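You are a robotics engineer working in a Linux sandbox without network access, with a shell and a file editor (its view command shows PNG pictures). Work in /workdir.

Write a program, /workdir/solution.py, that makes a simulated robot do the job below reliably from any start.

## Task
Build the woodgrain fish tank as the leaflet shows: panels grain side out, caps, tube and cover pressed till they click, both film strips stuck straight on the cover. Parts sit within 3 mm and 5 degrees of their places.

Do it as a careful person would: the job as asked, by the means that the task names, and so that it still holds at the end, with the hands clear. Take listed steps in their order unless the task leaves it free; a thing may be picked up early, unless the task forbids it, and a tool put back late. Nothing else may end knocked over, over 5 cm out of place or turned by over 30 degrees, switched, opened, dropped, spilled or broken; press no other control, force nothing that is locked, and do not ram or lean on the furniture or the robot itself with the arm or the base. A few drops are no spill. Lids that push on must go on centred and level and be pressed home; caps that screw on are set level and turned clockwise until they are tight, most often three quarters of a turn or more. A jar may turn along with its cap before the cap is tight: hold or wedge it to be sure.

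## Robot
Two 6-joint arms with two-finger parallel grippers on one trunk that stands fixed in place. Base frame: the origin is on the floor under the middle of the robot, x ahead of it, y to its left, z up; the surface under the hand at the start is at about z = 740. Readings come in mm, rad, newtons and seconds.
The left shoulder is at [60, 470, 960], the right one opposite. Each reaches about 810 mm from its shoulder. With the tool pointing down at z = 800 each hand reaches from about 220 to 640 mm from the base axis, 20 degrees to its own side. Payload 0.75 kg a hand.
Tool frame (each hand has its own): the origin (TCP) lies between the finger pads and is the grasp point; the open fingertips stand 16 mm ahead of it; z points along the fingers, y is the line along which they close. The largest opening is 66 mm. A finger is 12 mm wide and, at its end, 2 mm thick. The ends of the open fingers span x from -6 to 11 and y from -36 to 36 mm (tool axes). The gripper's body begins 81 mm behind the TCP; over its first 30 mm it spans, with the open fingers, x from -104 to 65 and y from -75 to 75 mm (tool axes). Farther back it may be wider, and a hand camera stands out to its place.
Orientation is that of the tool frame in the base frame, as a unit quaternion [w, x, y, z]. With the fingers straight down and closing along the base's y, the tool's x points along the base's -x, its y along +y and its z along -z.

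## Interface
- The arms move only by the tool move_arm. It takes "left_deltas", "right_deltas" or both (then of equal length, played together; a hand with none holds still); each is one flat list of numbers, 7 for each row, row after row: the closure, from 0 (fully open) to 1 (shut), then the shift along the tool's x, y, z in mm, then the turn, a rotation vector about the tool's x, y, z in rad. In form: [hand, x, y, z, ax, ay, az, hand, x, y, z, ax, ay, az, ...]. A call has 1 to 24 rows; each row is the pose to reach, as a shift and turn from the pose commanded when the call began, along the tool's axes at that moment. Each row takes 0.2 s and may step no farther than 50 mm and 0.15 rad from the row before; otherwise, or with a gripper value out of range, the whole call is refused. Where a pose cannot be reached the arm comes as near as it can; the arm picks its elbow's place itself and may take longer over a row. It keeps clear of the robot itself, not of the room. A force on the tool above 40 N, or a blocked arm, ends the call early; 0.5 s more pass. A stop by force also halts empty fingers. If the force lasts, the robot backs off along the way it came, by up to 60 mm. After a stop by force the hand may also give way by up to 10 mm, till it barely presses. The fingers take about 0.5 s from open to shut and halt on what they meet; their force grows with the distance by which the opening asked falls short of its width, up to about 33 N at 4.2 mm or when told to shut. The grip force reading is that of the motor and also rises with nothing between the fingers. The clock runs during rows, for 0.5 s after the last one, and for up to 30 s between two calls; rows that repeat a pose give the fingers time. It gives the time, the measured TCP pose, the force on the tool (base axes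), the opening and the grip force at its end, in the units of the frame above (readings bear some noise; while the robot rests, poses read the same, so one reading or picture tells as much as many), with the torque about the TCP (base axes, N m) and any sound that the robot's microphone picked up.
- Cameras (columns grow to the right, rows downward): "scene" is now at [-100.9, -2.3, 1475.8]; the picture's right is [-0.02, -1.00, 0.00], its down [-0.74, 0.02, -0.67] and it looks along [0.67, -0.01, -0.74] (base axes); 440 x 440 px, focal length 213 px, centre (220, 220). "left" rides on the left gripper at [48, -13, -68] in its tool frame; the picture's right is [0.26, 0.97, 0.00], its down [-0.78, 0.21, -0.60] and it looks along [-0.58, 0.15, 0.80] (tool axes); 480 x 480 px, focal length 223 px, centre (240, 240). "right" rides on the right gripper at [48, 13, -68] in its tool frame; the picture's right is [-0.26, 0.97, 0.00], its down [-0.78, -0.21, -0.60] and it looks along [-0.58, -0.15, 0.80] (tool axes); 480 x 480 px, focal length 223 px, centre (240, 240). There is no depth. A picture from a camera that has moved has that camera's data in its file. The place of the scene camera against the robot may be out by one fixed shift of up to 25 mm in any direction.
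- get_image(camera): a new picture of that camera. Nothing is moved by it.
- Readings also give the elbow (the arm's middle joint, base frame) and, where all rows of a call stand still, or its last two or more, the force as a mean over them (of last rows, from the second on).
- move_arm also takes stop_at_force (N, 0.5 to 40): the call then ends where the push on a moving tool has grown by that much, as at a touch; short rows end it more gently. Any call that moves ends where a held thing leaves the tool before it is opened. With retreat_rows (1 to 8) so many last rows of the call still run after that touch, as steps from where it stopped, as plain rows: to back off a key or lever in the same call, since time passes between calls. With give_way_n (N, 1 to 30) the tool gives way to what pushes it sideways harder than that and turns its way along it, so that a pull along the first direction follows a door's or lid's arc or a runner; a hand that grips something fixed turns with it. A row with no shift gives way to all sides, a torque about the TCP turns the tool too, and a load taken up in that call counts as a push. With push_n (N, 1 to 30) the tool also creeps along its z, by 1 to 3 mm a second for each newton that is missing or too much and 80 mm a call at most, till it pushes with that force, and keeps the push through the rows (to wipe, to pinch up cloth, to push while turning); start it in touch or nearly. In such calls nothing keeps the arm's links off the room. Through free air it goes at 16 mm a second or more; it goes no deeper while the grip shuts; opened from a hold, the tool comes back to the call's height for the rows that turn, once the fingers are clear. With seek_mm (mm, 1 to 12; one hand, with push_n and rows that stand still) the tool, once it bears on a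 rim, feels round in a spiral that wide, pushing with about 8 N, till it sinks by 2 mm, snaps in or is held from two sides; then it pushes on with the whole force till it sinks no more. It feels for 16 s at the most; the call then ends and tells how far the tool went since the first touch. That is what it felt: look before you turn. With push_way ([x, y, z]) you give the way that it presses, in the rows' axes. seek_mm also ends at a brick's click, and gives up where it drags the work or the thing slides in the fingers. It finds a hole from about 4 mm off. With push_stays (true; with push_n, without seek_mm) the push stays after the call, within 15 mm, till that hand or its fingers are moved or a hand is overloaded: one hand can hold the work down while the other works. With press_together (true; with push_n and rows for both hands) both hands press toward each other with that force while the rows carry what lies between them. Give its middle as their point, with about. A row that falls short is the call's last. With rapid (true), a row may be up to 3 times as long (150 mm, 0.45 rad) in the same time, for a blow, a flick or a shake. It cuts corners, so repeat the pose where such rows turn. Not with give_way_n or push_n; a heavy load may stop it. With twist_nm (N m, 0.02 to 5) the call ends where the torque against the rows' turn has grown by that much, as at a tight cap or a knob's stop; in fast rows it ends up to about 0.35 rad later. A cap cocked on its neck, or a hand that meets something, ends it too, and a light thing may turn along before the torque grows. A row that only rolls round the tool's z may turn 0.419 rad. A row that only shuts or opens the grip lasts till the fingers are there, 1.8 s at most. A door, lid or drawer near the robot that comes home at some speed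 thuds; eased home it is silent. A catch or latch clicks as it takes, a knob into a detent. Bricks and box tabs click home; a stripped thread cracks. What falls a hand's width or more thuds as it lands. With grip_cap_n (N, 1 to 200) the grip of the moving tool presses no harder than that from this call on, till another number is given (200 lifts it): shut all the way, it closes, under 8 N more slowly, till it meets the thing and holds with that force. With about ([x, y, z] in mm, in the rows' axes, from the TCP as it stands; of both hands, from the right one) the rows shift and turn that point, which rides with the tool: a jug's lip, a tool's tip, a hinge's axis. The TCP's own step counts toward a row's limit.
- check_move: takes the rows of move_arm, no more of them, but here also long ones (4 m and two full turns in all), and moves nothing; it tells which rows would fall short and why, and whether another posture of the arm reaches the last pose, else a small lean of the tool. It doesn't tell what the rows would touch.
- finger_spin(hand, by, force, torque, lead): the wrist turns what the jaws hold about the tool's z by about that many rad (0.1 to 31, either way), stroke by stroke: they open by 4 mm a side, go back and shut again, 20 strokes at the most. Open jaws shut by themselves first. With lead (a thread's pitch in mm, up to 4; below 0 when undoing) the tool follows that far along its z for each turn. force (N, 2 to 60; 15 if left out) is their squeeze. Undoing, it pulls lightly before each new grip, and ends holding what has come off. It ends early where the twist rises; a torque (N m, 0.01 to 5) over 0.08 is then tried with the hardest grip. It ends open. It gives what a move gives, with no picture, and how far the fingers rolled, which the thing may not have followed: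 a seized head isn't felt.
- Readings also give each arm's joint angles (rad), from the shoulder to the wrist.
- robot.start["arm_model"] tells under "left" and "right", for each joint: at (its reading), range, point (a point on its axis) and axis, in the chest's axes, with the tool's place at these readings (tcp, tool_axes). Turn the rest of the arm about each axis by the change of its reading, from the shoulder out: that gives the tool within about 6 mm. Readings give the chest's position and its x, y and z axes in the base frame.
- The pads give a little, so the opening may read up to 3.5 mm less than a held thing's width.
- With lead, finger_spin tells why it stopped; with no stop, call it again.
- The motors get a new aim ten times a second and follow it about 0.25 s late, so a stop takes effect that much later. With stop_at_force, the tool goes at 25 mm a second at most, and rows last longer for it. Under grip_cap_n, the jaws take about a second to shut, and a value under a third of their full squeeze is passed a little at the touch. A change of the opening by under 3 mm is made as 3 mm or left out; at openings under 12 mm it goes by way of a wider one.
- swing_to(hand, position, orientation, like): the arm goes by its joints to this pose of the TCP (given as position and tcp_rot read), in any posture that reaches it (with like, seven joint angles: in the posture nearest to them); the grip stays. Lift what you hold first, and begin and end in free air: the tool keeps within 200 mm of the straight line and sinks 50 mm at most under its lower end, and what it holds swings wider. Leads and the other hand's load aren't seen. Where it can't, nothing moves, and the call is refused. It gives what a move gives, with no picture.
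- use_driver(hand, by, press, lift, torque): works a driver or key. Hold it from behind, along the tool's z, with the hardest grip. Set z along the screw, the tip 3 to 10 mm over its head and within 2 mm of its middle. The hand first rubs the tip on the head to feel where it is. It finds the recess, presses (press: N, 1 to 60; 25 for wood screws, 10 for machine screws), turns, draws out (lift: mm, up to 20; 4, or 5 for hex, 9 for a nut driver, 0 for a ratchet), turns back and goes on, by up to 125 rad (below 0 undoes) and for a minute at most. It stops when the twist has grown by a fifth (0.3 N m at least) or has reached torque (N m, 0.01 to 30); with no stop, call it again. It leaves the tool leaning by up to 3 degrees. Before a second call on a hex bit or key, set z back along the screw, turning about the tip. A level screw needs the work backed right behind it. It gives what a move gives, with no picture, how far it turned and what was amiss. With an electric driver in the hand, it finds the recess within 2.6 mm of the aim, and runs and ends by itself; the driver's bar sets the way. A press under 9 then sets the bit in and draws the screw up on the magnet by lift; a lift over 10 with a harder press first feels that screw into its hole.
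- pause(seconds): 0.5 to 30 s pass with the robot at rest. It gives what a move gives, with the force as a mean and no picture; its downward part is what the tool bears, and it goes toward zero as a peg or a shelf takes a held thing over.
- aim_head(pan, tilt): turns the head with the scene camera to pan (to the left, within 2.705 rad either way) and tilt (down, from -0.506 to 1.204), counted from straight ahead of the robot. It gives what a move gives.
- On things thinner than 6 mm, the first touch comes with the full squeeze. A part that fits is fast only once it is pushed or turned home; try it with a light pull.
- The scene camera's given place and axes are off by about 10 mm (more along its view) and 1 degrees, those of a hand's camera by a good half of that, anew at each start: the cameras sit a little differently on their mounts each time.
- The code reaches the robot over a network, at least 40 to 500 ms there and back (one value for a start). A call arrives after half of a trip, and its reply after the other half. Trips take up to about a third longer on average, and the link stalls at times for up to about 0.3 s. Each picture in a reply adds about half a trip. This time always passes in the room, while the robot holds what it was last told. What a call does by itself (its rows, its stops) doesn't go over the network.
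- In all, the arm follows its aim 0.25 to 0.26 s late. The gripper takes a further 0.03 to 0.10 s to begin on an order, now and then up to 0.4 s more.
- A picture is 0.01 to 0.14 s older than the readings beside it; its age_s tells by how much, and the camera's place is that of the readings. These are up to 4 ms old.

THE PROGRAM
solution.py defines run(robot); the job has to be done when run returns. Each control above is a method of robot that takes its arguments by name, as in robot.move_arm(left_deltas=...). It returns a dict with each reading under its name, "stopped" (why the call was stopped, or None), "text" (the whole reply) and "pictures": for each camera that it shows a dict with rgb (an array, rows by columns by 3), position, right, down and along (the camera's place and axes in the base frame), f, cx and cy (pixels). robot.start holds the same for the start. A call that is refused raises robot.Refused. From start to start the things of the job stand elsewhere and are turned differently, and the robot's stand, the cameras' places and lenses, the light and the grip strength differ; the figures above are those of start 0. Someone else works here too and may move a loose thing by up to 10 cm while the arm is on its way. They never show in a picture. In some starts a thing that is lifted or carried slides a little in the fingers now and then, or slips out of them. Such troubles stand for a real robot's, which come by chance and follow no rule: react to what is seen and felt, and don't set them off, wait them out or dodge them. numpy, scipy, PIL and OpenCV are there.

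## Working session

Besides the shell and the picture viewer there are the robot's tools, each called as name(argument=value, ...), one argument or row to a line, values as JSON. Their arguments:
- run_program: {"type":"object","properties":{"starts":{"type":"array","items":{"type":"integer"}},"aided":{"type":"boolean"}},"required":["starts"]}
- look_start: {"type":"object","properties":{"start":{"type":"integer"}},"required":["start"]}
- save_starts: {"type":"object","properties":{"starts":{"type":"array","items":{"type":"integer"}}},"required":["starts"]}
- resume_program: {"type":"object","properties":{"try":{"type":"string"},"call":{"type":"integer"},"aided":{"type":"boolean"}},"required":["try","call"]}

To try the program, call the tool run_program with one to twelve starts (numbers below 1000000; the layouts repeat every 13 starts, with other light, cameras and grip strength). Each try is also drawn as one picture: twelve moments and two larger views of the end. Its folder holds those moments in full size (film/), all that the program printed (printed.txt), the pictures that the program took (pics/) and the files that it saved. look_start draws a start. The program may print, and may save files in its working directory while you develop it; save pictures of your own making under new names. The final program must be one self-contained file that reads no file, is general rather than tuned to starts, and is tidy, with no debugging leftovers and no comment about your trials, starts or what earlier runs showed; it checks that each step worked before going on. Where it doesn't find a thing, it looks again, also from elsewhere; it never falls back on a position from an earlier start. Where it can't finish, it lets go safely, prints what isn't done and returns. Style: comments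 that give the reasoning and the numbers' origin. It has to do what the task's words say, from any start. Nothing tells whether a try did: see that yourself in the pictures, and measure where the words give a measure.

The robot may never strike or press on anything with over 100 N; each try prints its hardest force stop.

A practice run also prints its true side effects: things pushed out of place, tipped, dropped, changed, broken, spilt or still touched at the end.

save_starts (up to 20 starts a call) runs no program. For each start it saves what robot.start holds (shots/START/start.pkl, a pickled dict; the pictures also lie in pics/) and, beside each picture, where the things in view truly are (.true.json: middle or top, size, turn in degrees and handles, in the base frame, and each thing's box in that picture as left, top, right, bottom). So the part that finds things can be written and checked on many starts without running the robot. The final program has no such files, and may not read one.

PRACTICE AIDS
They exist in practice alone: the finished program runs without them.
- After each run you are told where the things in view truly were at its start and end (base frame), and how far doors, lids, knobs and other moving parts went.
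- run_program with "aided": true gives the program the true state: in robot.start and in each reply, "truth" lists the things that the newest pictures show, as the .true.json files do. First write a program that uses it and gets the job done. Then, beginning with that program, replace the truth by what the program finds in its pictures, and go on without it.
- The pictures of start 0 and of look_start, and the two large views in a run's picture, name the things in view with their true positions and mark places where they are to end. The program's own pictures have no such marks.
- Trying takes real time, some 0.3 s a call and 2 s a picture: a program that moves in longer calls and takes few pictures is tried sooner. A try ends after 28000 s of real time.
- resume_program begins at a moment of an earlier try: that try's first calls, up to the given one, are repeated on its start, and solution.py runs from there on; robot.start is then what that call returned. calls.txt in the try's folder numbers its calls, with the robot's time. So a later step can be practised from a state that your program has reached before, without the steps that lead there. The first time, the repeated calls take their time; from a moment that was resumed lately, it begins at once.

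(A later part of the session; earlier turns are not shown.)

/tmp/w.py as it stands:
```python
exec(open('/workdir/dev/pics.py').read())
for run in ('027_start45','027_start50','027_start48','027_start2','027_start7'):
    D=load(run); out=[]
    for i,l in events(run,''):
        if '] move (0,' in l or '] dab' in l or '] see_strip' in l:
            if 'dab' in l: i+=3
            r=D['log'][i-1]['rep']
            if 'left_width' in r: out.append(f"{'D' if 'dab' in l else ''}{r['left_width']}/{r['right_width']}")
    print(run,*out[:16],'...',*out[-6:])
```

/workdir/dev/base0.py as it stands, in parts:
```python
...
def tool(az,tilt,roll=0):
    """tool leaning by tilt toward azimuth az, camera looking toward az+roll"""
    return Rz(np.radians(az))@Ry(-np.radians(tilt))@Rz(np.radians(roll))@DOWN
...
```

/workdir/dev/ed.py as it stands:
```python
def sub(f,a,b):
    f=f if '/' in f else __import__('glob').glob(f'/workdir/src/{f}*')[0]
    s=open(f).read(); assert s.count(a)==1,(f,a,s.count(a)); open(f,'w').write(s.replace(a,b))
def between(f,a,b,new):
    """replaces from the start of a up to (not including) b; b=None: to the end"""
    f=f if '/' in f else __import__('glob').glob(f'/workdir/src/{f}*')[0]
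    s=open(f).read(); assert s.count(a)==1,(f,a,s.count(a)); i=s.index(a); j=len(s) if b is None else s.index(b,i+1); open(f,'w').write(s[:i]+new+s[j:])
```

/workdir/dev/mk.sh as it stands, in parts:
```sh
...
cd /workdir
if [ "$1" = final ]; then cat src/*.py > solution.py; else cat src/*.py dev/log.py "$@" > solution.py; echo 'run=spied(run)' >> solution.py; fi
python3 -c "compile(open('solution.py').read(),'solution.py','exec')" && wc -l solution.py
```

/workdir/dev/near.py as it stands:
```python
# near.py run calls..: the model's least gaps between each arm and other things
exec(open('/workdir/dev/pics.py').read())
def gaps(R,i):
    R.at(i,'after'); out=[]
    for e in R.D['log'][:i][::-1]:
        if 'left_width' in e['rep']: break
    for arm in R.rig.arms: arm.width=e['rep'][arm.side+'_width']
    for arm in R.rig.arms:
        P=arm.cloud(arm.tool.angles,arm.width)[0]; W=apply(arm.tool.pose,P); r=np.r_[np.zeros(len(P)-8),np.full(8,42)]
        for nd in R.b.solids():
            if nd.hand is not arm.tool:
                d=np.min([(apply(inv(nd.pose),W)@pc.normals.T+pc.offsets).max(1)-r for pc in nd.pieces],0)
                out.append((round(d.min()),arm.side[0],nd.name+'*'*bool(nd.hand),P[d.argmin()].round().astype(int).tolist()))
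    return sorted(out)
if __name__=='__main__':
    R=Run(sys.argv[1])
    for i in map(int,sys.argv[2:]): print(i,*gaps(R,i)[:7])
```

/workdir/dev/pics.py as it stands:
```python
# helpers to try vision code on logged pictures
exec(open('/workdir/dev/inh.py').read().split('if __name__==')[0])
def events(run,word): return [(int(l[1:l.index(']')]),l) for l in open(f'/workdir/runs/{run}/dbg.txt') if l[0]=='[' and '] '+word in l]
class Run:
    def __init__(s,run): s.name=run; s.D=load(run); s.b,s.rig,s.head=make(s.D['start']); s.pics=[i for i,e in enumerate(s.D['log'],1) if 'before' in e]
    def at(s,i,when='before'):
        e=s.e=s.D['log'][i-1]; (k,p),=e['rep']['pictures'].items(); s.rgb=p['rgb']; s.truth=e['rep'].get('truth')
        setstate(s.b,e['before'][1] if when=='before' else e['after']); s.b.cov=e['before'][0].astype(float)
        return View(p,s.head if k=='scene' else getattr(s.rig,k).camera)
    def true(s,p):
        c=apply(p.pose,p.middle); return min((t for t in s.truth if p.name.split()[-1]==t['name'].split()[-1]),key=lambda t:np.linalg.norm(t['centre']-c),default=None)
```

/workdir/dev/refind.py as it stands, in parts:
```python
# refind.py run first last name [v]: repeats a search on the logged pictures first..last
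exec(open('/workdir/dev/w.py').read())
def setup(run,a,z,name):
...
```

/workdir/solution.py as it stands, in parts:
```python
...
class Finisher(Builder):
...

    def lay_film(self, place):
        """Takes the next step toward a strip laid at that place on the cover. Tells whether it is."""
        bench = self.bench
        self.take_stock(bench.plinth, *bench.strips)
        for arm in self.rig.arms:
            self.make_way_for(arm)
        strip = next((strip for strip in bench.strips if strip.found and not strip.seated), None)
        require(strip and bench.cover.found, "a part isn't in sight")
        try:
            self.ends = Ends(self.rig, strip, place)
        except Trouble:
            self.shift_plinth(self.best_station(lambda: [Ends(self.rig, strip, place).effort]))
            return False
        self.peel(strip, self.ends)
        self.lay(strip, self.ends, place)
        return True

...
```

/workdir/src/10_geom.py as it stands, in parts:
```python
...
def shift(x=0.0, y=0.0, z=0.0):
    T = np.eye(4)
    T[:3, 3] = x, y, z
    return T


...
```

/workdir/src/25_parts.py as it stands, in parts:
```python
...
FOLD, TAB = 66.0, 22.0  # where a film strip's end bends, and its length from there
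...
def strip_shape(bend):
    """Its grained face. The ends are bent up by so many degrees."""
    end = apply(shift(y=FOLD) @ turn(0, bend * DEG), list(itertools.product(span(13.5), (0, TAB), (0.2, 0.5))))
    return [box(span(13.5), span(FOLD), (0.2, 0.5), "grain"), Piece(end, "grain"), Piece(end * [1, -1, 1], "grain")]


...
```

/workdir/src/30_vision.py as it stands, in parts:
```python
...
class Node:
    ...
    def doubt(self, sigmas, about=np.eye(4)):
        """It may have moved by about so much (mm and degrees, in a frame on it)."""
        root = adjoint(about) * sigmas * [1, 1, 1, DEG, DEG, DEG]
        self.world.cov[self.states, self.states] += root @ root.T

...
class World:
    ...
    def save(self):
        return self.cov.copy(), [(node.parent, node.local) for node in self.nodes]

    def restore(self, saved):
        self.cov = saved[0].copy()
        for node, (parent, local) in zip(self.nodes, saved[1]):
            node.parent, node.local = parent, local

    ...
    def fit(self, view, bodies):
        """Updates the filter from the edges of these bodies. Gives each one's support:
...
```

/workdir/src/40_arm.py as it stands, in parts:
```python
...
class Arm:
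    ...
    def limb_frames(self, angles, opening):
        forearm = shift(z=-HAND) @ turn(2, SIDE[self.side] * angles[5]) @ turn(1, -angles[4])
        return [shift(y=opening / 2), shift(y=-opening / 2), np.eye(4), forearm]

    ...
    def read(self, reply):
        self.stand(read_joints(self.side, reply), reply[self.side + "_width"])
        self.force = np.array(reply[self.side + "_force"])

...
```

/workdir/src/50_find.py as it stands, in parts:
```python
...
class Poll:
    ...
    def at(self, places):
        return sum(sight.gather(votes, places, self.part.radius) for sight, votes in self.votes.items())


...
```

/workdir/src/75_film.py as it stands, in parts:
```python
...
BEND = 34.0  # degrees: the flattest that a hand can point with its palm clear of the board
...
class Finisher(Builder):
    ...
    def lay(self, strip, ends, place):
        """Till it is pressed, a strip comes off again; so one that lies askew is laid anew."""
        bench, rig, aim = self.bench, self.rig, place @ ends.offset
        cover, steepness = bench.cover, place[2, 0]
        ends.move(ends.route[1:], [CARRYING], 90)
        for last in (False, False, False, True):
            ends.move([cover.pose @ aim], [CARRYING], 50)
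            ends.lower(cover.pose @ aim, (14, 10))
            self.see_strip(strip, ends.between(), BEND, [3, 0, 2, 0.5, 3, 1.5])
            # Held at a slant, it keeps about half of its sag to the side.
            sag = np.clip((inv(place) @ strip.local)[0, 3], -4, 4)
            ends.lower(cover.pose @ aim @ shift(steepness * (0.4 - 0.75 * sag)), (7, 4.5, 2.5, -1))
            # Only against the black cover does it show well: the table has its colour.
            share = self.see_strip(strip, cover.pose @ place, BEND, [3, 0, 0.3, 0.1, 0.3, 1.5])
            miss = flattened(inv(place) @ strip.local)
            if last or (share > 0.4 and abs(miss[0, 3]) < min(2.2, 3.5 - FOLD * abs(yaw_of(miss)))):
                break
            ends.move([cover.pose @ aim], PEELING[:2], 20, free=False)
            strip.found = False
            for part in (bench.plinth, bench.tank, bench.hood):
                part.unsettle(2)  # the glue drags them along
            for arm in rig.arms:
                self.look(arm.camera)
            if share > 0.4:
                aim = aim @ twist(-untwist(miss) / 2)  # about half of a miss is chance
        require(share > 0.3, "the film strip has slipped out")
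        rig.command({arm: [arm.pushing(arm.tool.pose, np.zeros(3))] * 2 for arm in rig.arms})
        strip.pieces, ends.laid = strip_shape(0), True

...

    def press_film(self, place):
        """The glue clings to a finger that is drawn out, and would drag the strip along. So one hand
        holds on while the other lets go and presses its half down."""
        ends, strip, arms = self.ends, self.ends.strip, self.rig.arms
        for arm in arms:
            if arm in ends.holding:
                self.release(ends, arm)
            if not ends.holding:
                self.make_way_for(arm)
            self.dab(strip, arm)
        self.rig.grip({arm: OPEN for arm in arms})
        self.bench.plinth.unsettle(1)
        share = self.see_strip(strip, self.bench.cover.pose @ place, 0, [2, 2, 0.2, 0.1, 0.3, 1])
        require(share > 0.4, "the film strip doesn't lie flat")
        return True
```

```bash
cd /workdir && for r in runs/037* runs/038_start118 runs/038_start120 runs/036* runs/035*; do [ -f $r/dbg.txt ] && { echo -n "${r: -3}: "; grep -a "see_strip\|=====.*film" $r/dbg.txt | sed -E 's/.*=====.* (lay|press)_film.*/|/; s/.*see_strip ([0-9]\.[0-9])[0-9]* \[ *([-0-9.]+) +([-0-9.]+) +([-0-9.]+) +[-0-9.]+ +[-0-9.]+ +([-0-9.]+) *\].*/(\2,\3;\5 z\4)/; s/ z-?0\.[0-9]*\)/)/; s/\(([-0-9.]+),[-0-9.]+;[-0-9.]+ z[-0-9.]+\)/s\1/' | tr '\n' ' '; echo; }; done; cat dev/along.py | head -5 | cut -c1-200
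```

```text
105: | s-1.8 (-0.1,-0.;-0.1) | (-0.5,-0.2;0.1) | s-1.9 (-0.3,0.;-0.6) | (-0.6,-1.8;-0.1) 
106: | s2.7 (-0.3,0.;-0.1) s2.9 (0.9,-0.;-0.4) s3.4 (0.6,-0.;-0.7) s3.5 (-0.5,0.;-0.4) | (0.1,-1.1;0.5) | s-0.6 (-0.9,0.;-0.3) | (-0.4,-0.5;0.1) 
107: | s-2.7 (-0.5,-0.;-0.2) | (-0.7,1.5;0.2) | s-0.4 (-0.4,0.;-0.6) | (0.7,-1.1;-0.7) 
108: | s-1.9 (-1.1,-0.;-0.2) | (-0.8,0.5;0.4) | s0.1 (1.2,-0.;-0.1) | (0.6,4.8;0.1) 
109: | s-0.2 (-0.3,0.;0.6) | (-0.2,1.;0.2) | s-0.5 (-1.1,-0.;0.1) | (-1.6,1.7;0.1) 
110: | s-2. (-0.6,0.;0.3) | (-0.1,-1.5;0.9) | s0. (0.1,0.;-0.1) | (-0.1,-0.5;0.3) 
111: | s-0.8 (-0.1,0.;0.3) | (0.3,0.5;0.5) | s-2.3 (1.7,0.;-0.5) | (1.2,-1.;0.1) 
112: 
113: | s-2.1 (-0.8,-0.;0.1) | (0.1,-2.4;0.3) | s1.1 (-0.1,-0.;0.3) | (0.1,-0.2;0.2) 
115: | s-2.2 (-0.5,0.;-0.3) | (-0.,-0.5;0.3) | s1.3 (-0.7,0.;-0.1) | (-0.5,0.9;0.4) 
116: | s-1.1 (-0.4,0.;-0.) | (-1.4,0.1;0.6) | s-1.4 (0.4,0.;-0.1) | (0.5,0.1;0.) 
117: | s-1.7 (-0.3,-0.;-0.1) | (0.3,0.6;-0.) | s0.4 (-0.8,0.;-0.7) | (0.7,-0.2;-0.7) 
118: | s-1.9 (-0.3,-0.;-0.6) | (-0.2,-1.;-0.2) | s-3.1 (3.4,-0.;-0.) s-5.1 (-0.6,0.;-0.9) | (-0.6,0.9;-0.6) 
120: | s-2.3 (-0.8,0.;-0.3) | (-0.7,-0.7;0.3) | s-2.8 (0.6,0.;-0.3) | (0.8,0.6;-0.2) 
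t98: 
101: | s-4.1 (-1.,-0.;-0.2) | (-0.2,-1.1;-0.1) | s1.4 (-1.2,-0.;-0.2) | (0.1,-0.2;-0.4) 
102: | s-0.9 (-0.6,0.;-0.1) | (-0.2,0.6;0.2) | s-0.1 (-0.9,-0.;-0.2) | (0.4,-1.3;-0.1) 
103: | s-0.9 (-0.3,-0.;-0.3) | (-0.8,0.1;0.2) | s-1.1 (-0.5,-0.;-0.2) | (0.1,-1.6;-0.) 
104: | s-2. (-0.9,0.;-0.4) | (-0.3,-0.3;0.) | s-1.5 (-0.7,0.;-0.5) | (0.2,-0.8;-0.7) 
t92: | s-4.1 (-2.,-0.;-0.1) | (-2.1,0.;-0.2) | s0.1 (-0.1,0.;0.2) | (-0.2,0.4;0.5) 
t93: | s-1.7 (0.2,0.;0.3) | (0.5,0.4;0.4) | s0.4 (-0.7,0.;0.1) | (0.4,1.1;-0.3) 
t94: 
t95: | s-1.8 (0.7,-0.;-0.6) | (0.5,1.2;-0.5) | s-1.5 (0.,-0.;-1.2) | (0.5,-0.7;-0.7) 
t96: | s-1.4 (-0.6,-0.;0.5) | (-0.1,-0.4;-0.1) | s0.2 (-2.1,0.;-0.4) | (-1.6,-1.2;-0.2) 
t97: | s-2.6 (-1.8,0.;-0.1) | (-1.8,-1.1;0.5) | s-2.8 (0.3,0.;-0.8) | (0.2,-1.5;-0.1) 
t98: | s-0.8 (1.5,-0.;-0.2) | (1.3,-1.;-0.1) | s-0.3 (-0.6,-0.;-0.1) | (-0.5,0.6;-0.1) 
t99: | s-2.7 (-0.2,-0.;0.1) | (0.1,-1.2;0.) | s0.7 (-0.8,-0.;0.1) | (-0.2,-0.7;0.3) 
# along.py prefix: where the strips' lengthwise error comes from
import sys,pickle,re,glob,os,numpy as np
for f in [f for a in sys.argv[1:] for f in sorted(glob.glob(f'/workdir/runs/{a}*'))]:
    if not os.path.exists(f+'/log.pkl'): continue
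    D=pickle.load(open(f+'/log.pkl','rb')); T=[]
```

```bash
cd /workdir && cat > dev/ends.py <<'EOF'
# ends.py prefix..: can the pictures at laying tell the strip's lengthwise place?
exec(open('/workdir/dev/w.py').read())
import glob,re
for f in [f for a in sys.argv[1:] for f in sorted(glob.glob(f'/workdir/runs/{a}*'))]:
    run=os.path.basename(f)
    if not os.path.exists(f+'/log.pkl'): continue
    L=[l for l in open(f+'/dbg.txt') if 'see_strip' in l or ('=====' in l and 'film' in l)]
    R=None
    for k,l in enumerate(L):
        if 'press_film' not in l or k+1>=len(L) or 'see_strip' not in L[k+1] or 'see_strip' not in L[k-2]: continue
        R=R or Run(run); b=R.b; final=float(L[k+1].split('[')[2].split()[1]); out=[]
        for m in (L[k-2],L[k-1]):
            i=int(m[1:m.index(']')]); v2=R.at(i); v1=R.at(i-1)
            strips=[s for s in b.strips if s.parent is b.cover]; s=max(strips,key=lambda s:np.trace(b.cov[s.states,s.states]))
            for t in strips: t.pieces=strip_shape(BEND if t is s else 0)
            for arm in R.rig.arms:
                for limb,fr in zip(arm.limbs,arm.limb_frames(arm.tool.joints,0)): limb.local=fr
            y0=s.local[1,3]; s.doubt([0,2.5,0,0,0,0]); saved=b.save(); ys=[]
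            bodies=[x for a in R.rig.arms for x in a.fingers]+b.bodies()
            for v in (v1,v2):
                b.restore(saved); b.fit(v,bodies); ys.append(s.local[1,3])
            b.restore(saved); b.fit(v1,bodies); b.fit(v2,bodies)
            out.append(f'{y0:5.1f} -> L{ys[0]:5.1f} R{ys[1]:5.1f} both{s.local[1,3]:5.1f} +-{b.cov[s.states,s.states][1,1]**.5:.1f} [{i}]')
        print(run[-3:],f'final {final:5.1f} |',' | '.join(out),flush=True)
EOF
ls runs/035*/log.pkl 2>/dev/null | wc -l; python dev/ends.py 037 038
```

```text
0
105 final  -0.2 |  -0.9 -> L -1.8 R  0.8 both -0.7 +-0.5 [466] |  -0.0 -> L -2.4 R  3.2 both -2.4 +-0.5 [472]
105 final  -1.8 |  -0.3 -> L -1.2 R  1.1 both -1.3 +-0.5 [538] |  -0.0 -> L -2.9 R  0.2 both -1.5 +-0.3 [544]
106 final  -1.1 |   0.7 -> L  0.7 R  0.3 both -0.3 +-0.6 [479] |  -0.0 -> L -1.6 R  1.8 both -2.1 +-0.4 [485]
106 final  -0.5 |  -0.7 -> L -0.3 R  0.6 both  0.4 +-0.6 [553] |  -0.0 -> L -3.9 R  0.8 both -3.9 +-0.4 [559]
107 final   1.5 |   1.1 -> L  0.2 R  2.3 both  2.8 +-0.7 [472] |   0.0 -> L  1.0 R  4.0 both  0.9 +-0.4 [478]
107 final  -1.1 |  -0.2 -> L -1.0 R  0.6 both -0.6 +-0.5 [547] |   0.0 -> L -2.3 R  0.3 both -1.1 +-0.3 [553]
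108 final   0.5 |  -0.2 -> L -1.9 R  0.3 both -0.3 +-0.5 [444] |   0.0 -> L -1.8 R  3.5 both -1.8 +-0.4 [450]
108 final   4.8 |   0.3 -> L  0.6 R  0.8 both  0.9 +-0.6 [518] |  -0.0 -> L  2.1 R  4.6 both  2.8 +-0.3 [524]
109 final   1.0 |   0.3 -> L -3.2 R  1.5 both  0.1 +-0.6 [476] |  -0.0 -> L -1.8 R -0.3 both -2.0 +-0.5 [482]
109 final   1.7 |  -0.2 -> L -1.7 R  0.7 both -0.3 +-0.6 [546] |  -0.0 -> L -0.7 R  1.9 both  0.7 +-0.3 [552]
110 final  -1.5 |  -0.8 -> L -1.1 R  0.6 both  0.0 +-0.6 [500] |   0.0 -> L -3.1 R  1.2 both -3.0 +-0.5 [506]
110 final  -0.5 |  -0.6 -> L -0.8 R  0.8 both -0.7 +-0.5 [572] |   0.0 -> L -1.9 R  0.1 both -0.8 +-0.3 [578]
111 final   0.5 |  -0.5 -> L  0.0 R  0.9 both  0.5 +-0.5 [453] |  -0.0 -> L -1.1 R  4.3 both -1.1 +-0.4 [459]
111 final  -1.0 |  -2.6 -> L -2.9 R -0.9 both -2.3 +-0.5 [523] |   0.0 -> L -1.3 R  1.1 both -0.2 +-0.3 [529]
113 final  -2.4 |  -0.7 -> L -1.8 R  0.5 both -0.1 +-0.5 [468] |  -0.0 -> L -1.7 R  3.0 both -1.6 +-0.4 [474]
113 final  -0.2 |  -0.3 -> L -1.3 R  0.1 both -0.3 +-0.5 [542] |  -0.0 -> L -1.0 R  0.4 both -0.5 +-0.3 [548]
115 final  -0.5 |   0.2 -> L -0.9 R  0.9 both  1.4 +-0.5 [467] |   0.0 -> L -2.6 R  2.1 both -2.6 +-0.4 [473]
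115 final   0.9 |  -0.9 -> L -0.8 R -0.5 both -0.8 +-0.6 [539] |  -0.0 -> L -0.6 R  2.3 both  1.8 +-0.4 [545]
116 final   0.1 |   0.6 -> L -0.9 R  1.1 both  1.0 +-0.5 [513] |  -0.0 -> L -2.8 R  3.1 both -2.6 +-0.4 [519]
116 final   0.1 |  -0.2 -> L -1.3 R  0.7 both -0.2 +-0.5 [584] |  -0.0 -> L -2.1 R  1.7 both -1.2 +-0.3 [590]
117 final   0.6 |   0.0 -> L -0.4 R  1.0 both  1.6 +-0.6 [433] |   0.0 -> L -1.8 R  3.7 both -1.7 +-0.4 [439]
117 final  -0.2 |  -0.6 -> L -0.5 R  0.9 both -0.1 +-0.6 [502] |  -0.0 -> L -1.7 R  2.1 both -0.8 +-0.3 [508]
118 final  -1.0 |  -0.2 -> L -0.2 R  2.0 both  1.6 +-0.5 [589] |   0.0 -> L  1.0 R  2.2 both  1.7 +-0.3 [595]
118 final   0.9 |  -0.6 -> L -0.4 R  1.2 both  2.7 +-0.6 [676] |   0.0 -> L -0.1 R  1.0 both  0.4 +-0.3 [682]
120 final  -0.7 |  -0.2 -> L -1.8 R  2.3 both -0.1 +-0.5 [556] |  -0.0 -> L -2.2 R  2.2 both -2.2 +-0.4 [562]
120 final   0.6 |   0.1 -> L -0.8 R  1.0 both  0.2 +-0.5 [629] |  -0.0 -> L -0.8 R  0.8 both -0.2 +-0.3 [635]
```

```bash
cd /workdir && for r in $(ls -d runs/0[23]* | awk -F_ '!s[$1]++'); do echo -n "${r:5:3} "; grep -a "steepness \*\|\* sag" $r/solution.py | head -1 | cut -c1-150; echo; done | grep -v '^$' | tail -14; cat > /tmp/t.py <<'EOF'
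import glob,re,numpy as np
rows=[]
for f in sorted(glob.glob('/workdir/runs/0[23]*/dbg.txt')):
    src=open(f.replace('dbg.txt','solution.py')).read()
    L=[l for l in open(f,errors='ignore') if 'see_strip' in l or ('=====' in l and 'film' in l)]
    n=0
    for k,l in enumerate(L):
        if 'lay_film' in l and k+2<len(L) and 'see_strip' in L[k+1] and 'see_strip' in L[k+2]:
            g=lambda s:[float(x) for x in s.split('[')[2].split(']')[0].split()]
            a,b=g(L[k+1]),g(L[k+2]); sh=[float(s.split('see_strip')[1].split()[0]) for s in L[k+1:k+3]]
            rows.append((f.split('/')[3],int(l.split()[2]),a[0],a[2],a[4],b[0],*sh))
for r in rows:
    if r[0]>='030' and r[1]==max(x[1] for x in rows): print(r[0],*[round(x,1) for x in r[2:]],end=' | ')
EOF
python /tmp/t.py
```

```text
026 
027 
028 
029 
030 
031 
032             ends.lower(cover.pose @ aim @ shift(steepness * (1.5 - 0.75 * sag)), (7, 4.5, 2.5, -1))
033             ends.lower(cover.pose @ aim @ shift(steepness * (1.5 - 0.75 * sag)), (7, 4.5, 2.5, -1))
034             ends.lower(cover.pose @ aim @ shift(steepness * (0.4 - 0.75 * sag)), (7, 4.5, 2.5, -1))
035             ends.lower(cover.pose @ aim @ shift(steepness * (0.4 - 0.75 * sag)), (7, 4.5, 2.5, -1))
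036             ends.lower(cover.pose @ aim @ shift(steepness * (0.4 - 0.75 * sag)), (7, 4.5, 2.5, -1))
037             ends.lower(cover.pose @ aim @ shift(steepness * (0.4 - 0.75 * sag)), (7, 4.5, 2.5, -1))
038             ends.lower(cover.pose @ aim @ shift(steepness * (0.4 - 0.75 * sag)), (7, 4.5, 2.5, -1))
039             ends.lower(cover.pose @ aim @ shift(steepness * (0.4 - 0.75 * sag)), (7, 4.5, 2.5, -1))grep: runs/020_start7/solution.py: No such file or directory
grep: runs/021_start7/solution.py: No such file or directory
grep: runs/022_start7/solution.py: No such file or directory
grep: runs/023_start7/solution.py: No such file or directory
grep: runs/024_start7/solution.py: No such file or directory
Traceback (most recent call last):
  File "/tmp/t.py", line 10, in <module>
    a,b=g(L[k+1]),g(L[k+2]); sh=[float(s.split('see_strip')[1].split()[0]) for s in L[k+1:k+3]]
                                 ~~~~~^^^^^^^^^^^^^^^^^^^^^^^^^^^^^^^^^^^^
ValueError: could not convert string to float: 'True'
```

```bash
cd /workdir && cat > /tmp/t.py <<'EOF'
import glob,re,numpy as np
rows=[]
for f in sorted(glob.glob('/workdir/runs/03[2-8]*/dbg.txt')):
    run=f.split('/')[3]; L=[l for l in open(f,errors='ignore') if 'see_strip' in l or ('=====' in l and 'film' in l)]
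    lays=[k for k,l in enumerate(L) if 'lay_film' in l]
    for n,k in enumerate(lays):
        if k+2<len(L) and 'see_strip' in L[k+1] and 'see_strip' in L[k+2] and len(lays)==2:
            g=lambda s:[float(x) for x in s.split('[')[2].split(']')[0].split()]
            a,b=g(L[k+1]),g(L[k+2]); sh=[float(s.split('see_strip')[1].split()[0]) for s in L[k+1:k+3]]
            used=n*0.707*((1.5 if run<'034' else .4)-.75*np.clip(a[0],-4,4))
            rows.append((int(run[:3]),n,a[0],a[2],a[4],b[0],b[0]-used,*sh))
R=np.array(rows); np.set_printoptions(precision=2,suppress=True)
for n in (0,1):
    r=R[R[:,1]==n]; print(n,len(r),'result',r[:,5].mean().round(2),r[:,5].std().round(2),'uncorrected',r[:,6].mean().round(2),r[:,6].std().round(2))
    for cols in ([2],[2,3],[2,4],[2,3,4]):
        A=np.c_[np.ones(len(r)),r[:,cols]]; c=np.linalg.lstsq(A,r[:,6],rcond=None)[0]; print('  ',cols,c,(r[:,6]-A@c).std().round(2))
r=R[R[:,1]==1]; print(r[np.argsort(r[:,2])][:,[0,2,6,7]].T)
EOF
python /tmp/t.py
```

```text
0 45 result -0.43 1.03 uncorrected -0.43 1.03
   [2] [-0.13  0.18] 1.0
   [2, 3] [-1.34  0.2   0.1 ] 0.99
   [2, 4] [-0.48  0.26  0.16] 0.96
   [2, 3, 4] [-2.    0.28  0.13  0.17] 0.94
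1 41 result -0.07 0.98 uncorrected -0.81 0.84
   [2] [-0.71  0.19] 0.8
   [2, 3] [-1.41  0.19  0.05] 0.8
   [2, 4] [-0.66  0.18 -0.04] 0.8
   [2, 3, 4] [-1.54  0.17  0.07 -0.05] 0.79
[[38.   35.   38.   33.   33.   37.   34.   32.   37.   34.   35.   35.
  37.   35.   32.   37.   32.   37.   33.   37.   32.   34.   35.   35.
  33.   37.   32.   37.   35.   34.   35.   35.   37.   35.   34.   37.
  37.   35.   34.   33.   34.  ]
 [-3.1  -2.8  -2.8  -2.7  -2.7  -2.3  -2.3  -2.2  -1.9  -1.7  -1.5  -1.5
  -1.4  -1.1  -0.7  -0.6  -0.5  -0.5  -0.4  -0.4  -0.4  -0.3  -0.3  -0.1
  -0.1   0.    0.1   0.1   0.1   0.2   0.2   0.4   0.4   0.7   0.7   1.1
   1.3   1.4   1.6   2.3   2.7 ]
 [ 1.47 -1.47 -1.17 -0.89 -1.79  0.2  -1.9  -0.83 -1.59 -1.38 -1.78 -1.08
  -0.63 -1.37 -1.13 -1.5  -0.93 -1.65  0.13 -0.89 -1.77 -0.64 -1.04 -1.24
  -1.71 -0.18 -1.21  0.97 -0.33 -0.68 -2.28 -0.77 -0.87 -0.71 -1.41  0.2
  -0.29 -0.74  0.27  0.36  1.05]
 [ 0.57  0.72  0.82  0.83  0.73  0.77  0.82  0.82  0.77  0.77  0.78  0.78
   0.87  0.69  0.82  0.63  0.73  0.96  0.87  0.78  0.78  0.88  0.85  0.72
   0.83  0.79  0.91  0.79  0.8   0.88  0.75  0.77  0.83  0.79  0.79  0.85
   0.71  0.75  0.87  0.82  0.9 ]]
```

```bash
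cd /workdir && cat > /tmp/e.py <<'EOF'
exec(open('/workdir/dev/ed.py').read())
sub('75_','''            # Held at a slant, it keeps about half of its sag to the side.
''','''            # It keeps about a quarter of its sag to the side, and on the slope its lower edge lands first.
''')
sub('75_','shift(steepness * (0.4 - 0.75 * sag))','shift(1.1 * steepness - 0.25 * sag)')
sub('75_','min(2.2, 3.5 - FOLD','min(1.9, 3.2 - FOLD')
EOF
python /tmp/e.py; head -5 runs/039_start128/calls.txt | cut -c1-200; cat dev/slips.py | cut -c1-200; for r in runs/039*; do echo -n "${r: -3}:$(grep -c -i 'left the\|slip\|thud' $r/calls.txt) "; done; du -sh runs; df -h /workdir | tail -1
```

```text
1 4.2 s swing_to
2 6.5 s swing_to
3 6.7 s get_image
4 13.1 s move_arm
5 13.3 s get_image
import sys,glob,re,collections
picks=collections.Counter()
for f in [f for a in sys.argv[1:] for f in sorted(glob.glob(f'/workdir/runs/{a}*/dbg.txt'))]:
    out=[];plan=act=cl='';n=0
    for l in open(f):
        w=re.sub(r' +',' ',l).split()
        if len(w)<2 or l[0]!='[': continue
        if w[1]=='plan_route' and len(w)>5: plan=re.sub(r' +',' ',l).split('plan_route ')[1].split(' to ')[0]
        if w[1] in('pick','insert','set_down','hand_over','press_home','slide','put_aside'): act=w[1]
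        if w[1]=='pick': picks[w[-2]]+=1; n+=1
        if w[1]=='clasp': cl=w[4]
        if 'left the tool' in l and act!='press_home': out.append(f'{w[0]} pick#{n} {act} {plan} w{cl} row{w[5]}')
    if out: print(f.split('/')[-2],*out,sep='\n    ')
print(picks)
126:0 127:0 128:0 129:0 130:0 131:0 132:0 133:0 134:0 135:0 136:0 137:0 7.6G	runs
/dev/vda        252G  9.1G   73G  12% /
```

```bash
cd /workdir && cat src/65_handle.py src/70_build.py
```

```text
# ----------------------------------------------------------------------------
# Taking, passing and setting down
# ----------------------------------------------------------------------------

class Handler(Scout):
    def reach(self, arm, pose, speed=70.0, within=1.5, tries=3):
        """A straight move through free air, repeated while the readings show it to be off."""
        for _ in range(tries):
            require(self.rig.follow({arm: arm.line(pose)}, speed), "stopped on the way")
            if np.linalg.norm(untwist(inv(pose) @ arm.tool.pose) * [1, 1, 1, 80, 80, 80]) < within:
                break

    def clasp(self, arm, part, grasp):
        """Shuts the fingers. They centre the part and turn its faces to theirs."""
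        self.rig.grip({arm: 0.0})
        if not arm.feels(grasp):
            self.rig.grip({arm: grasp.opening})
            return False
        off = untwist(shift(*-TIP) @ inv(arm.tool.pose) @ part.pose @ grasp.pose @ shift(*TIP))
        local = shift(*TIP) @ twist(off * [1, 0, 1, 0, 1, 0]) @ shift(*-TIP) @ inv(grasp.pose)
        part.put(arm.tool, local, [1.5, 0.5, 1.5, 1, 2, 1], inv(local) @ shift(*TIP))
        arm.held, arm.grasp, part.balked = part, grasp, 0
        return True

    def approach(self, part, arm, grasp):
        """Brings the open hand over the part, looks closely, and goes down round it."""
        def way():
            require(part.found, f"the {part.name} has been moved")
            if part.hand:
                return [-part.rise * (part.pose @ grasp.pose)[:3, 2]]
            shifts = way_out(arm, part, part.pose, grasp, Room(standing(self.bench, part), 0.3))
            require(shifts, f"no room round the {part.name}")
            return shifts

        if not part.hand:
            self.make_way_for(arm)
        part.tire_of(grasp)
        for _ in range(2):
            hover = shift(*way()[-1]) @ part.pose @ grasp.pose
            self.travel_to_look(arm, arm.solve(hover), grasp.opening)
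            share, _ = self.look(arm.camera).supports[part]
            if part.small and grasp.width and share < 0.8 and not part.inspected:
                self.inspect(part, arm)
                raise Trouble(f"the {part.name} needed a closer look")
            shifts = way()
            if np.linalg.norm(hover[:3, 3] - shifts[-1] - (part.pose @ grasp.pose)[:3, 3]) < 6:
                break
        self.rig.grip({arm: grasp.opening})
        for step in shifts[-2::-1]:
            self.reach(arm, shift(*step) @ part.pose @ grasp.pose)
        self.reach(arm, part.pose @ grasp.pose)
        return shifts

    def withdraw(self, arm, shifts):
        start = arm.tool.pose
        for step in shifts:
            # Fingers that come off a dome which had spread them stop as if they had dropped it.
            if not self.rig.follow({arm: arm.line(shift(*step) @ start)}, 70):
                require(not arm.held, "stopped on the way")
                self.reach(arm, shift(*step) @ start, tries=1)

    def pick(self, part, arm, grasp):
        shifts = self.approach(part, arm, grasp)
        if part is self.bench.cover:  # its front is only 8 mm high, so the fingertips go right down on the board
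            self.rig.follow({arm: arm.line(shift(z=-3) @ part.pose @ grasp.pose)}, 15, free=False)
        gripped, part.inspected = self.clasp(arm, part, grasp), False
        for other in self.bench.panels:
            if part in self.bench.panels and other.parent is self.bench.rack:
                other.doubt([2.5, 0.5, 0, 0, 1.5, 0.5])  # shutting on one panel, the fingers may shove the whole rack
        self.withdraw(arm, shifts)
        require(gripped, f"missed the {part.name}")
        self.look(arm.camera)

    def let_go(self, arm, parent, local, sigmas):
        """Opens the hand, which leaves the part at about that pose on the parent, and takes it away upward."""
        part, arm.held = arm.held, None
        self.rig.grip({arm: arm.grasp.opening})
        part.put(parent, local, sigmas, inv(local) @ shift(*local[:3, 3]))
        self.withdraw(arm, [45 * EZ])

    def set_down(self, arm, goal, fall=0):
        part, board = arm.held, self.bench.board
        self.make_way_for(arm)
        self.travel(arm, arm.solve(shift(z=part.rise) @ goal @ inv(part.local)))
        self.look(arm.camera)
        self.reach(arm, shift(z=6) @ goal @ inv(part.local))
        self.rig.follow({arm: arm.line(shift(z=-1.5) @ goal @ inv(part.local))}, 20, free=False)
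        self.let_go(arm, board, inv(board.pose) @ shift(z=-fall) @ goal, [3, 3, 0.5, 0.3, 0.3, 3])
        self.look(arm.camera)

    def put_aside(self, arm):
        """Sets a part down wherever there is room. If it has slid up the fingers, so that
        their tips stick out under it, it is let go that much higher."""
        spots = [pose for spot in free_spots(arm.held, Room(standing(self.bench))) for pose in spot]
        for fall in (0, 4, 8, 16) if spots else ():
            route = plan_route(arm.held, shift(z=fall) @ spots, [arm], False)
            if route:
                return self.set_down(arm, route[0].goal, fall)
        raise Trouble(f"no place to set down the {arm.held.name}")

    def hand_over(self, first, second):
        giver, taker, part = first.arm, second.arm, first.arm.held
        self.make_way_for(giver)
        self.travel(giver, giver.solve(first.goal @ inv(part.local)))
        self.approach(part, taker, second.grasp)
        if self.clasp(taker, part, second.grasp):
            giver.held = None
            self.rig.grip({giver: giver.grasp.opening})
            part.unsettle(2)
        empty = giver if taker.held else taker
        self.withdraw(empty, [-part.rise * empty.tool.pose[:3, 2]])
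        require(taker.held, f"the other hand missed the {part.name}")
        self.stand_aside(giver)

    def give_up_grip(self, arm):
        """Frees a hand so that it can take its part anew. One that doesn't stand goes to the other hand."""
        route = not arm.held.stands and plan_route(arm.held, sum(meeting_spots(), []), self.rig.arms, True)
        return self.hand_over(*route) if route else self.put_aside(arm)

    def slide(self, part, leg):
        """Drags a thing that is too heavy to lift by a corner."""
        arm, board = leg.arm, self.bench.board
        shifts = self.approach(part, arm, leg.grasp)
        if not self.clasp(arm, part, leg.grasp):
            self.withdraw(arm, shifts)
            raise Trouble(f"missed the {part.name}")
        start, level = arm.tool.pose, board.pose @ flattened(inv(board.pose) @ part.pose)
        goal = shift(z=1) @ leg.goal @ inv(level) @ start
        # The drag bends the soft arm by about 2 mm.
        self.rig.follow({arm: arm.line(shift(*2 * unit((goal - start)[:2, 3])) @ goal)}, 40, free=False)
        self.let_go(arm, board, flattened(inv(board.pose) @ arm.tool.pose @ inv(start) @ level), [8, 8, 0.3, 0.1, 0.1, 5])
        self.travel_to_look(arm, self.lookout(arm, 1))
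        self.look(arm.camera)

    def recover(self):
        """After a trouble: notes what has slipped out, and lifts the hands into free air."""
        for arm in self.rig.arms:
            if arm.held and not arm.feels(arm.grasp):
                part, arm.held = arm.held, None
                part.hand_to(self.bench.board)
                part.mark(False)
                self.rig.grip({arm: arm.grasp.opening})
            room, lifted = Room(standing(self.bench)), shift(z=55) @ arm.tool.pose
            free = room.admits_arm(arm, arm.tool.angles, arm.width, 25) and (not arm.held or room.admits(arm.held.pose, arm.held.skin, 10))
            if not free and np.isfinite(arm.strain(arm.solve(lifted))):
                self.rig.follow({arm: arm.line(lifted)}, 50, free=False)
        for arm in self.rig.arms:
            if not arm.held:
                with contextlib.suppress(Trouble):
                    self.stand_aside(arm)

    def watch(self, arm, part, host, goal):
        """Brings the other hand's camera to where it best sees the part go to its goal."""
        other, focus = self.rig.other(arm), apply(part.pose, part.middle) - 15 * EZ
        limbs = Room(arm.pieces(arm.tool.angles, OPEN) + arm.pieces(arm.solve(goal @ inv(part.local)), OPEN))
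        # To keep clear of itself, the robot bends a hand's way aside when the other is within about 45 mm.
        for gap in (50, 25):
            clear = (q for q in viewpoints(other, self.room(other), focus, 300) if limbs.admits_arm(other, q, OPEN, gap))
            options = list(itertools.islice(clear, 30))
            if len(options) > 8:
                break
        require(options, "no place to look from")
        self.travel_to_look(other, best_viewpoint(other, options, part, host, self.lenses[other]))
        return other.camera


# ----------------------------------------------------------------------------
# Fitting parts into their seats
# ----------------------------------------------------------------------------

# A part's place: its pose on the host, the way in (poses against that one), the height
# under which it counts as entered, and whether it has to be pressed till it clicks.
Seat = collections.namedtuple("Seat", "host pose way entered clicks")

HOME = 4.5  # a part that is home may still look up to so high above its place
SEATED = [0.8, 0.8, 0.4, 0.3, 0.3, 0.5]  # its play there, in mm and degrees


def straight_way(first, last):
    return [shift(z=first), shift(z=last)]


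def tilted_way(length, entry, lead):
    """For a part with 1 mm of play lengthwise, too little to hit: one end goes in ahead and short
    of its stop, is pushed up to that, and so leaves all the play to the other end."""
    tilt = turn(0, -lead / length)
    return [shift(0, -2.5, entry + 6 + lead / 2) @ tilt, shift(0, -2.5, entry + lead / 5) @ tilt,
            shift(0, 2, entry - lead / 6) @ tilt, shift(0, 1.5, entry - lead)]


def height(part, seat):
    """How far the part's highest end is above its place."""
    return (apply(part.pose, part.skin) - apply(seat.host.pose @ seat.pose, part.skin))[:, 2].max()


def beside(part, seat):
    """Whether the part's foot has gone past its seat on the outside; a panel's would then be 7 mm off."""
    foot = part.skin[part.skin[:, 2] < part.skin[:, 2].min() + 1]
    return np.linalg.norm((apply(part.pose, foot) - apply(seat.host.pose @ seat.pose, foot))[:, :2], axis=1).max() > 4.5


def distance(part, seat):
    return np.linalg.norm(apply(part.pose, part.middle) - apply(seat.host.pose @ seat.pose, part.middle))


def taken(seat, parts):
    return any(part.seated and distance(part, seat) < 14 for part in parts)


class Builder(Handler):
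    def stations(self):
        """Places to which the plinth can be slid, with their costs: first where it is, then the best ones.

        The arms reach it best near the robot, but from under 25 mm behind the board's middle, or over 40 mm
        aside, it leaves no room at the film's ends. Turned a little, it offers one of them its far side."""
        bench, plinth = self.bench, self.bench.plinth
        room, rim = Room(standing(bench, plinth)), plinth.skin[plinth.skin[:, 2] > 7]
        best, weights = bench.board.pose @ shift(32, -12), np.array([1, 0.6, 0, 0, 0, 120]) / 15
        yield np.linalg.norm(untwist(inv(best) @ plinth.pose) * weights) - 1.5, plinth.pose
        grid = np.array(list(itertools.product(range(-16, 65, 8), range(-60, 85, 12), [0], [0], [0], np.arange(-12, 13, 4) * DEG)))
        costs = np.linalg.norm(grid * weights, axis=1)
        for k in costs.argsort():
            way = untwist(inv(plinth.pose) @ best @ twist(grid[k]))
            if all(room.admits(plinth.pose @ twist(way * share), rim, 5 * share) for share in np.linspace(1, 0.2, 9)):
                yield costs[k], best @ twist(grid[k])

    def best_station(self, efforts):
        """The one, if any, where these efforts are least, even if a slide ends 5 mm and 2 degrees off."""
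        bench, plinth = self.bench, self.bench.plinth

        def total_at(station, most):
            saved, total = bench.save(), 0
            plinth.local = inv(plinth.parent.pose) @ station
            try:
                for total in itertools.accumulate(efforts(), np.hypot):
                    if total >= most:
                        break
            except Trouble:
                total = most
            bench.restore(saved)
            return min(total, most)

        best, least = None, np.inf
        for index, (cost, station) in enumerate(self.stations()):
            if cost + 1.5 >= least:  # the efforts hardly ever come to less
                break
            if total_at(station, least - cost) < least - cost:
                misses = np.array([[x, y, 0, 0, 0, 0.4 * DEG * x * y] for x in (-1, 1) for y in (-1, 1)]) * (5 if index else 2)
                cost += np.mean([total_at(station @ twist(miss), 10) for miss in misses])
                best, least = (station, cost) if cost < least else (best, least)
        return best

    def shift_plinth(self, goal):
        """It trails behind the corner by which it is dragged, so each pull takes the one that is farthest out.
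        Once the tank is in, only the caps can be gripped; it swings freely round those, so the pulls are short."""
        require(goal is not None, "no hand can take it there")
        bench, plinth = self.bench, self.bench.plinth
        handles = [plinth] + [part for part in bench.panels + bench.caps if part.seated]
        for near_enough in (4, 10, 12, 12):
            way = untwist(inv(plinth.pose) @ goal)
            far = np.linalg.norm(way * [1, 1, 0, 0, 0, 120])
            if far < near_enough:
                return
            way *= min(15 / far, 1) if bench.tank.seated else 1
            hands = [(arm, grasp._replace(pose=pose, penalty=grasp.penalty + 2 * part.small - lead / 8))
                     for arm in self.rig.arms if not arm.held for part in handles for grasp in part.grasps
                     for pose in [inv(plinth.pose) @ part.pose @ grasp.pose]
                     for lead in [np.linalg.norm((goal - plinth.pose) @ pose[:, 3])]]
            room = Room(standing(bench))
            here = Holds(plinth, hands, [plinth.pose], room)
            options = (leg for share in (1, 0.5) for leg in legs(here, Holds(plinth, hands, [plinth.pose @ twist(way * share)], room)))
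            leg = next(options, None)
            require(leg, "no hand can take hold of the plinth")
            self.slide(plinth, leg)

    def goals(self, part, seat):
        pose = seat.host.pose @ seat.pose
        return [pose @ spin for spin in turned(np.eye(4), 0, 360, 15)] if part.small else [pose]

    def effort(self, part, seat):
        """The cost of the best hold that takes the part to its seat; dearer if it has to be gripped anew on the way."""
        hands, room = [(arm, grasp) for arm in self.rig.arms for grasp in part.grasps], Room(standing(self.bench, part))

        def cost(starts, goals):
            return next((leg.cost / 2 for leg in legs(starts, goals)), np.inf)

        if part.hand or part.parent is seat.host:
            there = Holds(part, hands, self.goals(part, seat)[:1], room)
            return cost(there, there)
        here, there = Holds(part, hands, [part.pose], room), Holds(part, hands, self.goals(part, seat), room)
        return min(cost(here, there), 3 + max(cost(here, here), cost(there, there)))

    def efforts_ahead(self):
        """Plays the steps that are left through on the model."""
        loose = [part for part in self.bench.parts if not part.seated]
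        for _, parts, seat in steps(self.bench):
            if not taken(seat, parts):
                part = next(part for part in parts if part in loose)
                if len(parts) > 1 or not part.found:  # then it isn't known where the part will come from
                    part.put(seat.host, seat.pose, SEATED)
                yield self.effort(part, seat)
                part.put(seat.host, seat.pose, SEATED)
                loose.remove(part)

    def best_route(self, parts, seat):
        parts = [part for part in parts if part.hand or np.isfinite(self.effort(part, seat))]
        for regrip in (False, True):
            routes = {part: plan_route(part, self.goals(part, seat), self.rig.arms, regrip) for part in parts}
            if any(routes.values()):
                return min((option for option in routes.items() if option[1]), key=lambda option: sum(leg.cost for leg in option[1]))
        return None, None

    def advance(self, parts, seat):
        """Takes the next step that brings one of the parts toward the seat. Tells whether it is in."""
        if taken(seat, parts):
            return True
        self.take_stock(seat.host, *parts)
        loose = [part for part in parts if part.found and not part.seated]
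        require(loose and seat.host.found, "a part isn't in sight")
        # A part that is in a hand or on the seat goes before its likes.
        loose = [part for part in loose if part.hand] or [part for part in loose if distance(part, seat) < 14] or loose
        if seat.clicks and distance(loose[0], seat) < 6 and not loose[0].hand and not loose[0].balked:
            return self.press_home(loose[0], seat)
        part, route = self.best_route(loose, seat)
        if not route:
            self.shift_plinth(self.best_station(lambda: [min(self.effort(part, seat) for part in loose)]))
            part, route = self.best_route(loose, seat)
        for arm in self.rig.arms:
            if arm.held and (not route or arm.held.balked >= (1 if arm.held.stands else 2)):
                return self.give_up_grip(arm)
        require(route, "no hand can take it there")
        leg = route[0]
        if not part.hand:
            self.pick(part, leg.arm, leg.grasp)
        elif len(route) == 1:
            self.insert(leg.arm, seat._replace(pose=inv(seat.host.pose) @ leg.goal))
        elif part.stands:
            self.set_down(leg.arm, leg.goal)
        else:
            self.hand_over(*route)
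        return False

    def persist(self, step, *args):
        """Repeats a step till it says that it is done, mending troubles on the way."""
        troubles = []
        for _ in range(30):
            try:
                if step(*args):
                    return
            except (Trouble, self.robot.Refused, np.linalg.LinAlgError) as trouble:
                troubles.append(str(trouble))
                self.recover()
                require(troubles.count(troubles[-1]) < 6, troubles[-1])
        raise Trouble("it gets no farther")

    def push(self, arm, force, pose=None, offsets=((0, 0),) * 3):
        """Bears down at the present height, where the hand is or at offsets from a pose."""
        pose = arm.tool.pose if pose is None else pose
        drop = (apply(arm.tool.pose, TIP) - apply(pose, TIP))[2]
        self.rig.command({arm: [arm.pushing(shift(x, y, drop) @ pose, -force * EZ) for x, y in offsets]})

    def ease(self, arm):
        """Takes the push off, but for a trace that keeps the arm from springing back up."""
        self.push(arm, 0.15)

    def press(self, arm, most):
        """Pushes ever harder till something clicks or the fingers slip."""
        clicks, start = self.rig.clicks, arm.tool.pose
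        for force in range(8, most + 1, 4):
            self.push(arm, force, start)
            if self.rig.clicks > clicks or np.linalg.norm(apply(arm.tool.pose, TIP) - apply(start, TIP)) > 3.5:
                break

    def press_home(self, part, seat):
        """Presses on top of a part that sits in its seat. By the task it clicks at 25 N
        at the latest; the joints' friction may take 10 N more."""
        hands = [(arm, grasp) for arm in self.rig.arms for grasp in part.presses]
        holds, clicks = Holds(part, hands, [part.pose], Room(standing(self.bench, part))), self.rig.clicks
        for leg in itertools.islice(legs(holds, holds), 1):
            shifts = self.approach(part, leg.arm, leg.grasp._replace(pose=shift(z=4) @ leg.grasp.pose))
            self.rig.follow({leg.arm: leg.arm.line(part.pose @ leg.grasp.pose)}, 15, free=False)
            self.push(leg.arm, 3)
            if self.rig.clicks == clicks:
                self.press(leg.arm, 36)
            self.ease(leg.arm)
            self.bench.plinth.unsettle(1.5)
            if self.rig.clicks > clicks:
                part.seated = True
                part.put(seat.host, seat.pose, SEATED)
            self.withdraw(leg.arm, shifts)
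            self.look(leg.arm.camera)
        part.balked += not part.seated
        require(part.seated, f"the {part.name} won't click")
        return True

    def rub(self, arm, seat, at_least):
        """Circles ever wider round the aim under a light push, till a part that stands on its seat's rim drops
        in. The soft arm takes up most of these circles; the part goes round by a millimetre or two."""
        angles = np.linspace(0, 2.5 * np.pi, 13)
        aim, clicks = seat.host.pose @ seat.pose @ inv(arm.held.local), self.rig.clicks
        for count in range(1, 6):
            self.push(arm, 4, aim, 1.2 * count * np.c_[np.cos(angles), np.sin(angles)])
            self.push(arm, 6)
            if self.rig.clicks > clicks or (count >= at_least and height(arm.held, seat) < seat.entered):
                break

    def insert(self, arm, seat):
        part, rig, clicks = arm.held, self.rig, self.rig.clicks
        shallow = seat.entered < HOME  # too much so to see whether the part has entered

        def tool(offset):
            return seat.host.pose @ seat.pose @ offset @ inv(part.local)

        def clicked():
            return seat.clicks and rig.clicks > clicks

        def lower_than(limit):
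            part.unsettle(1)
            self.bench.plinth.unsettle(1.5)
            self.look(camera)
            return clicked() or (height(part, seat) < limit and not beside(part, seat))

        self.make_way_for(arm)
        self.travel(arm, arm.solve(tool(shift(z=part.rise))))
        self.look(arm.camera)
        camera = self.watch(arm, part, seat.host, seat.host.pose @ seat.pose)
        self.look(camera)
        # Where it catches, it is tried again about a millimetre off the aim.
        for attempt, mm in enumerate((0, 0.3, 0.8)):
            self.reach(arm, tool(seat.way[0]), 40, tries=1)
            self.look(arm.camera)
            self.look(camera)
            require(seat.host.found, "the work has been moved")
            require(arm.feels(arm.grasp), f"the {part.name} has slipped out")
            if not Room(standing(self.bench), 0).admits_arm(arm, arm.solve(tool(shift(z=2))), arm.width):
                part.balked += 1
                raise Trouble(f"the {part.name} has turned in the fingers")
            aside = shift(*self.bench.random.normal(0, mm, 2))
            rig.follow({arm: arm.line(*(tool(aside @ pose) for pose in seat.way[1:]))}, 15, free=False)
            if not lower_than(seat.entered) or (shallow and not clicked()):
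                if seat.entered > 10:
                    continue  # rubbed, a panel, the tank or the tube would only swing round between the pads
                self.rub(arm, seat, shallow * (3 + attempt))
                if not lower_than(max(seat.entered, HOME)):
                    continue
            if seat.way[-1][2, 3] > 5:
                rig.follow({arm: arm.line(tool(shift(z=1)))}, 30, free=False)
            self.push(arm, 3)
            if seat.clicks and not clicked():
                self.press(arm, 24 if part.small else 28)  # as much as the grip bears
            if clicked() or (lower_than(HOME) and not (shallow and seat.clicks and attempt < 2)):
                break
        else:
            part.unsettle(3)
            part.balked += 1
            raise Trouble(f"the {part.name} won't go home")
        self.ease(arm)
        part.seated = clicked() or not seat.clicks
        self.let_go(arm, seat.host, seat.pose, SEATED)
        part.seated |= clicked()
        if not part.seated:
            part.doubt([0, 0, 1.5, 2, 2, 0])
        self.bench.plinth.unsettle(1.5)
        self.look(camera)


def steps(bench):
    """The leaflet's steps 2 to 8: what is to be done, the parts that can serve, and the seat."""
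    plinth, (x, y) = bench.plinth, POSTS[0]
    for name, parts, yaw, out in (("back", bench.panels[2:], 180, x), ("front", bench.panels[2:], 0, x),
                                  ("right", bench.panels[:2], 90, y), ("left", bench.panels[:2], -90, y)):
        way = tilted_way(np.ptp(parts[0].skin[:, 1]), 40, 12)
        yield f"the {name} panel", parts, Seat(plinth, turn(2, yaw * DEG) @ shift(-out, 0, FLOOR), way, 37, False)
    for name, post in zip(("back left", "back right", "front left", "front right"), POSTS):
        yield f"the {name} cap", bench.caps, Seat(plinth, shift(*post, POST_TOP), straight_way(16, 2.5), 5, True)
    way = tilted_way(200, 40, 12)
    yield "the tank", [bench.tank], Seat(plinth, shift(z=FLOOR), [shift(z=14) @ way[0], *way], 37, False)
    yield "the hood", [bench.hood], Seat(bench.tank, shift(z=115), straight_way(12, -0.5), 2.7, False)
    yield "the tube", [bench.tube], Seat(bench.hood, shift(LAMP, 0, 20), tilted_way(136, 19, 9), 16, True)
    yield "the cover", [bench.cover], Seat(bench.hood, shift(PADS, 0, 9), straight_way(28, 0), 3, True)
```

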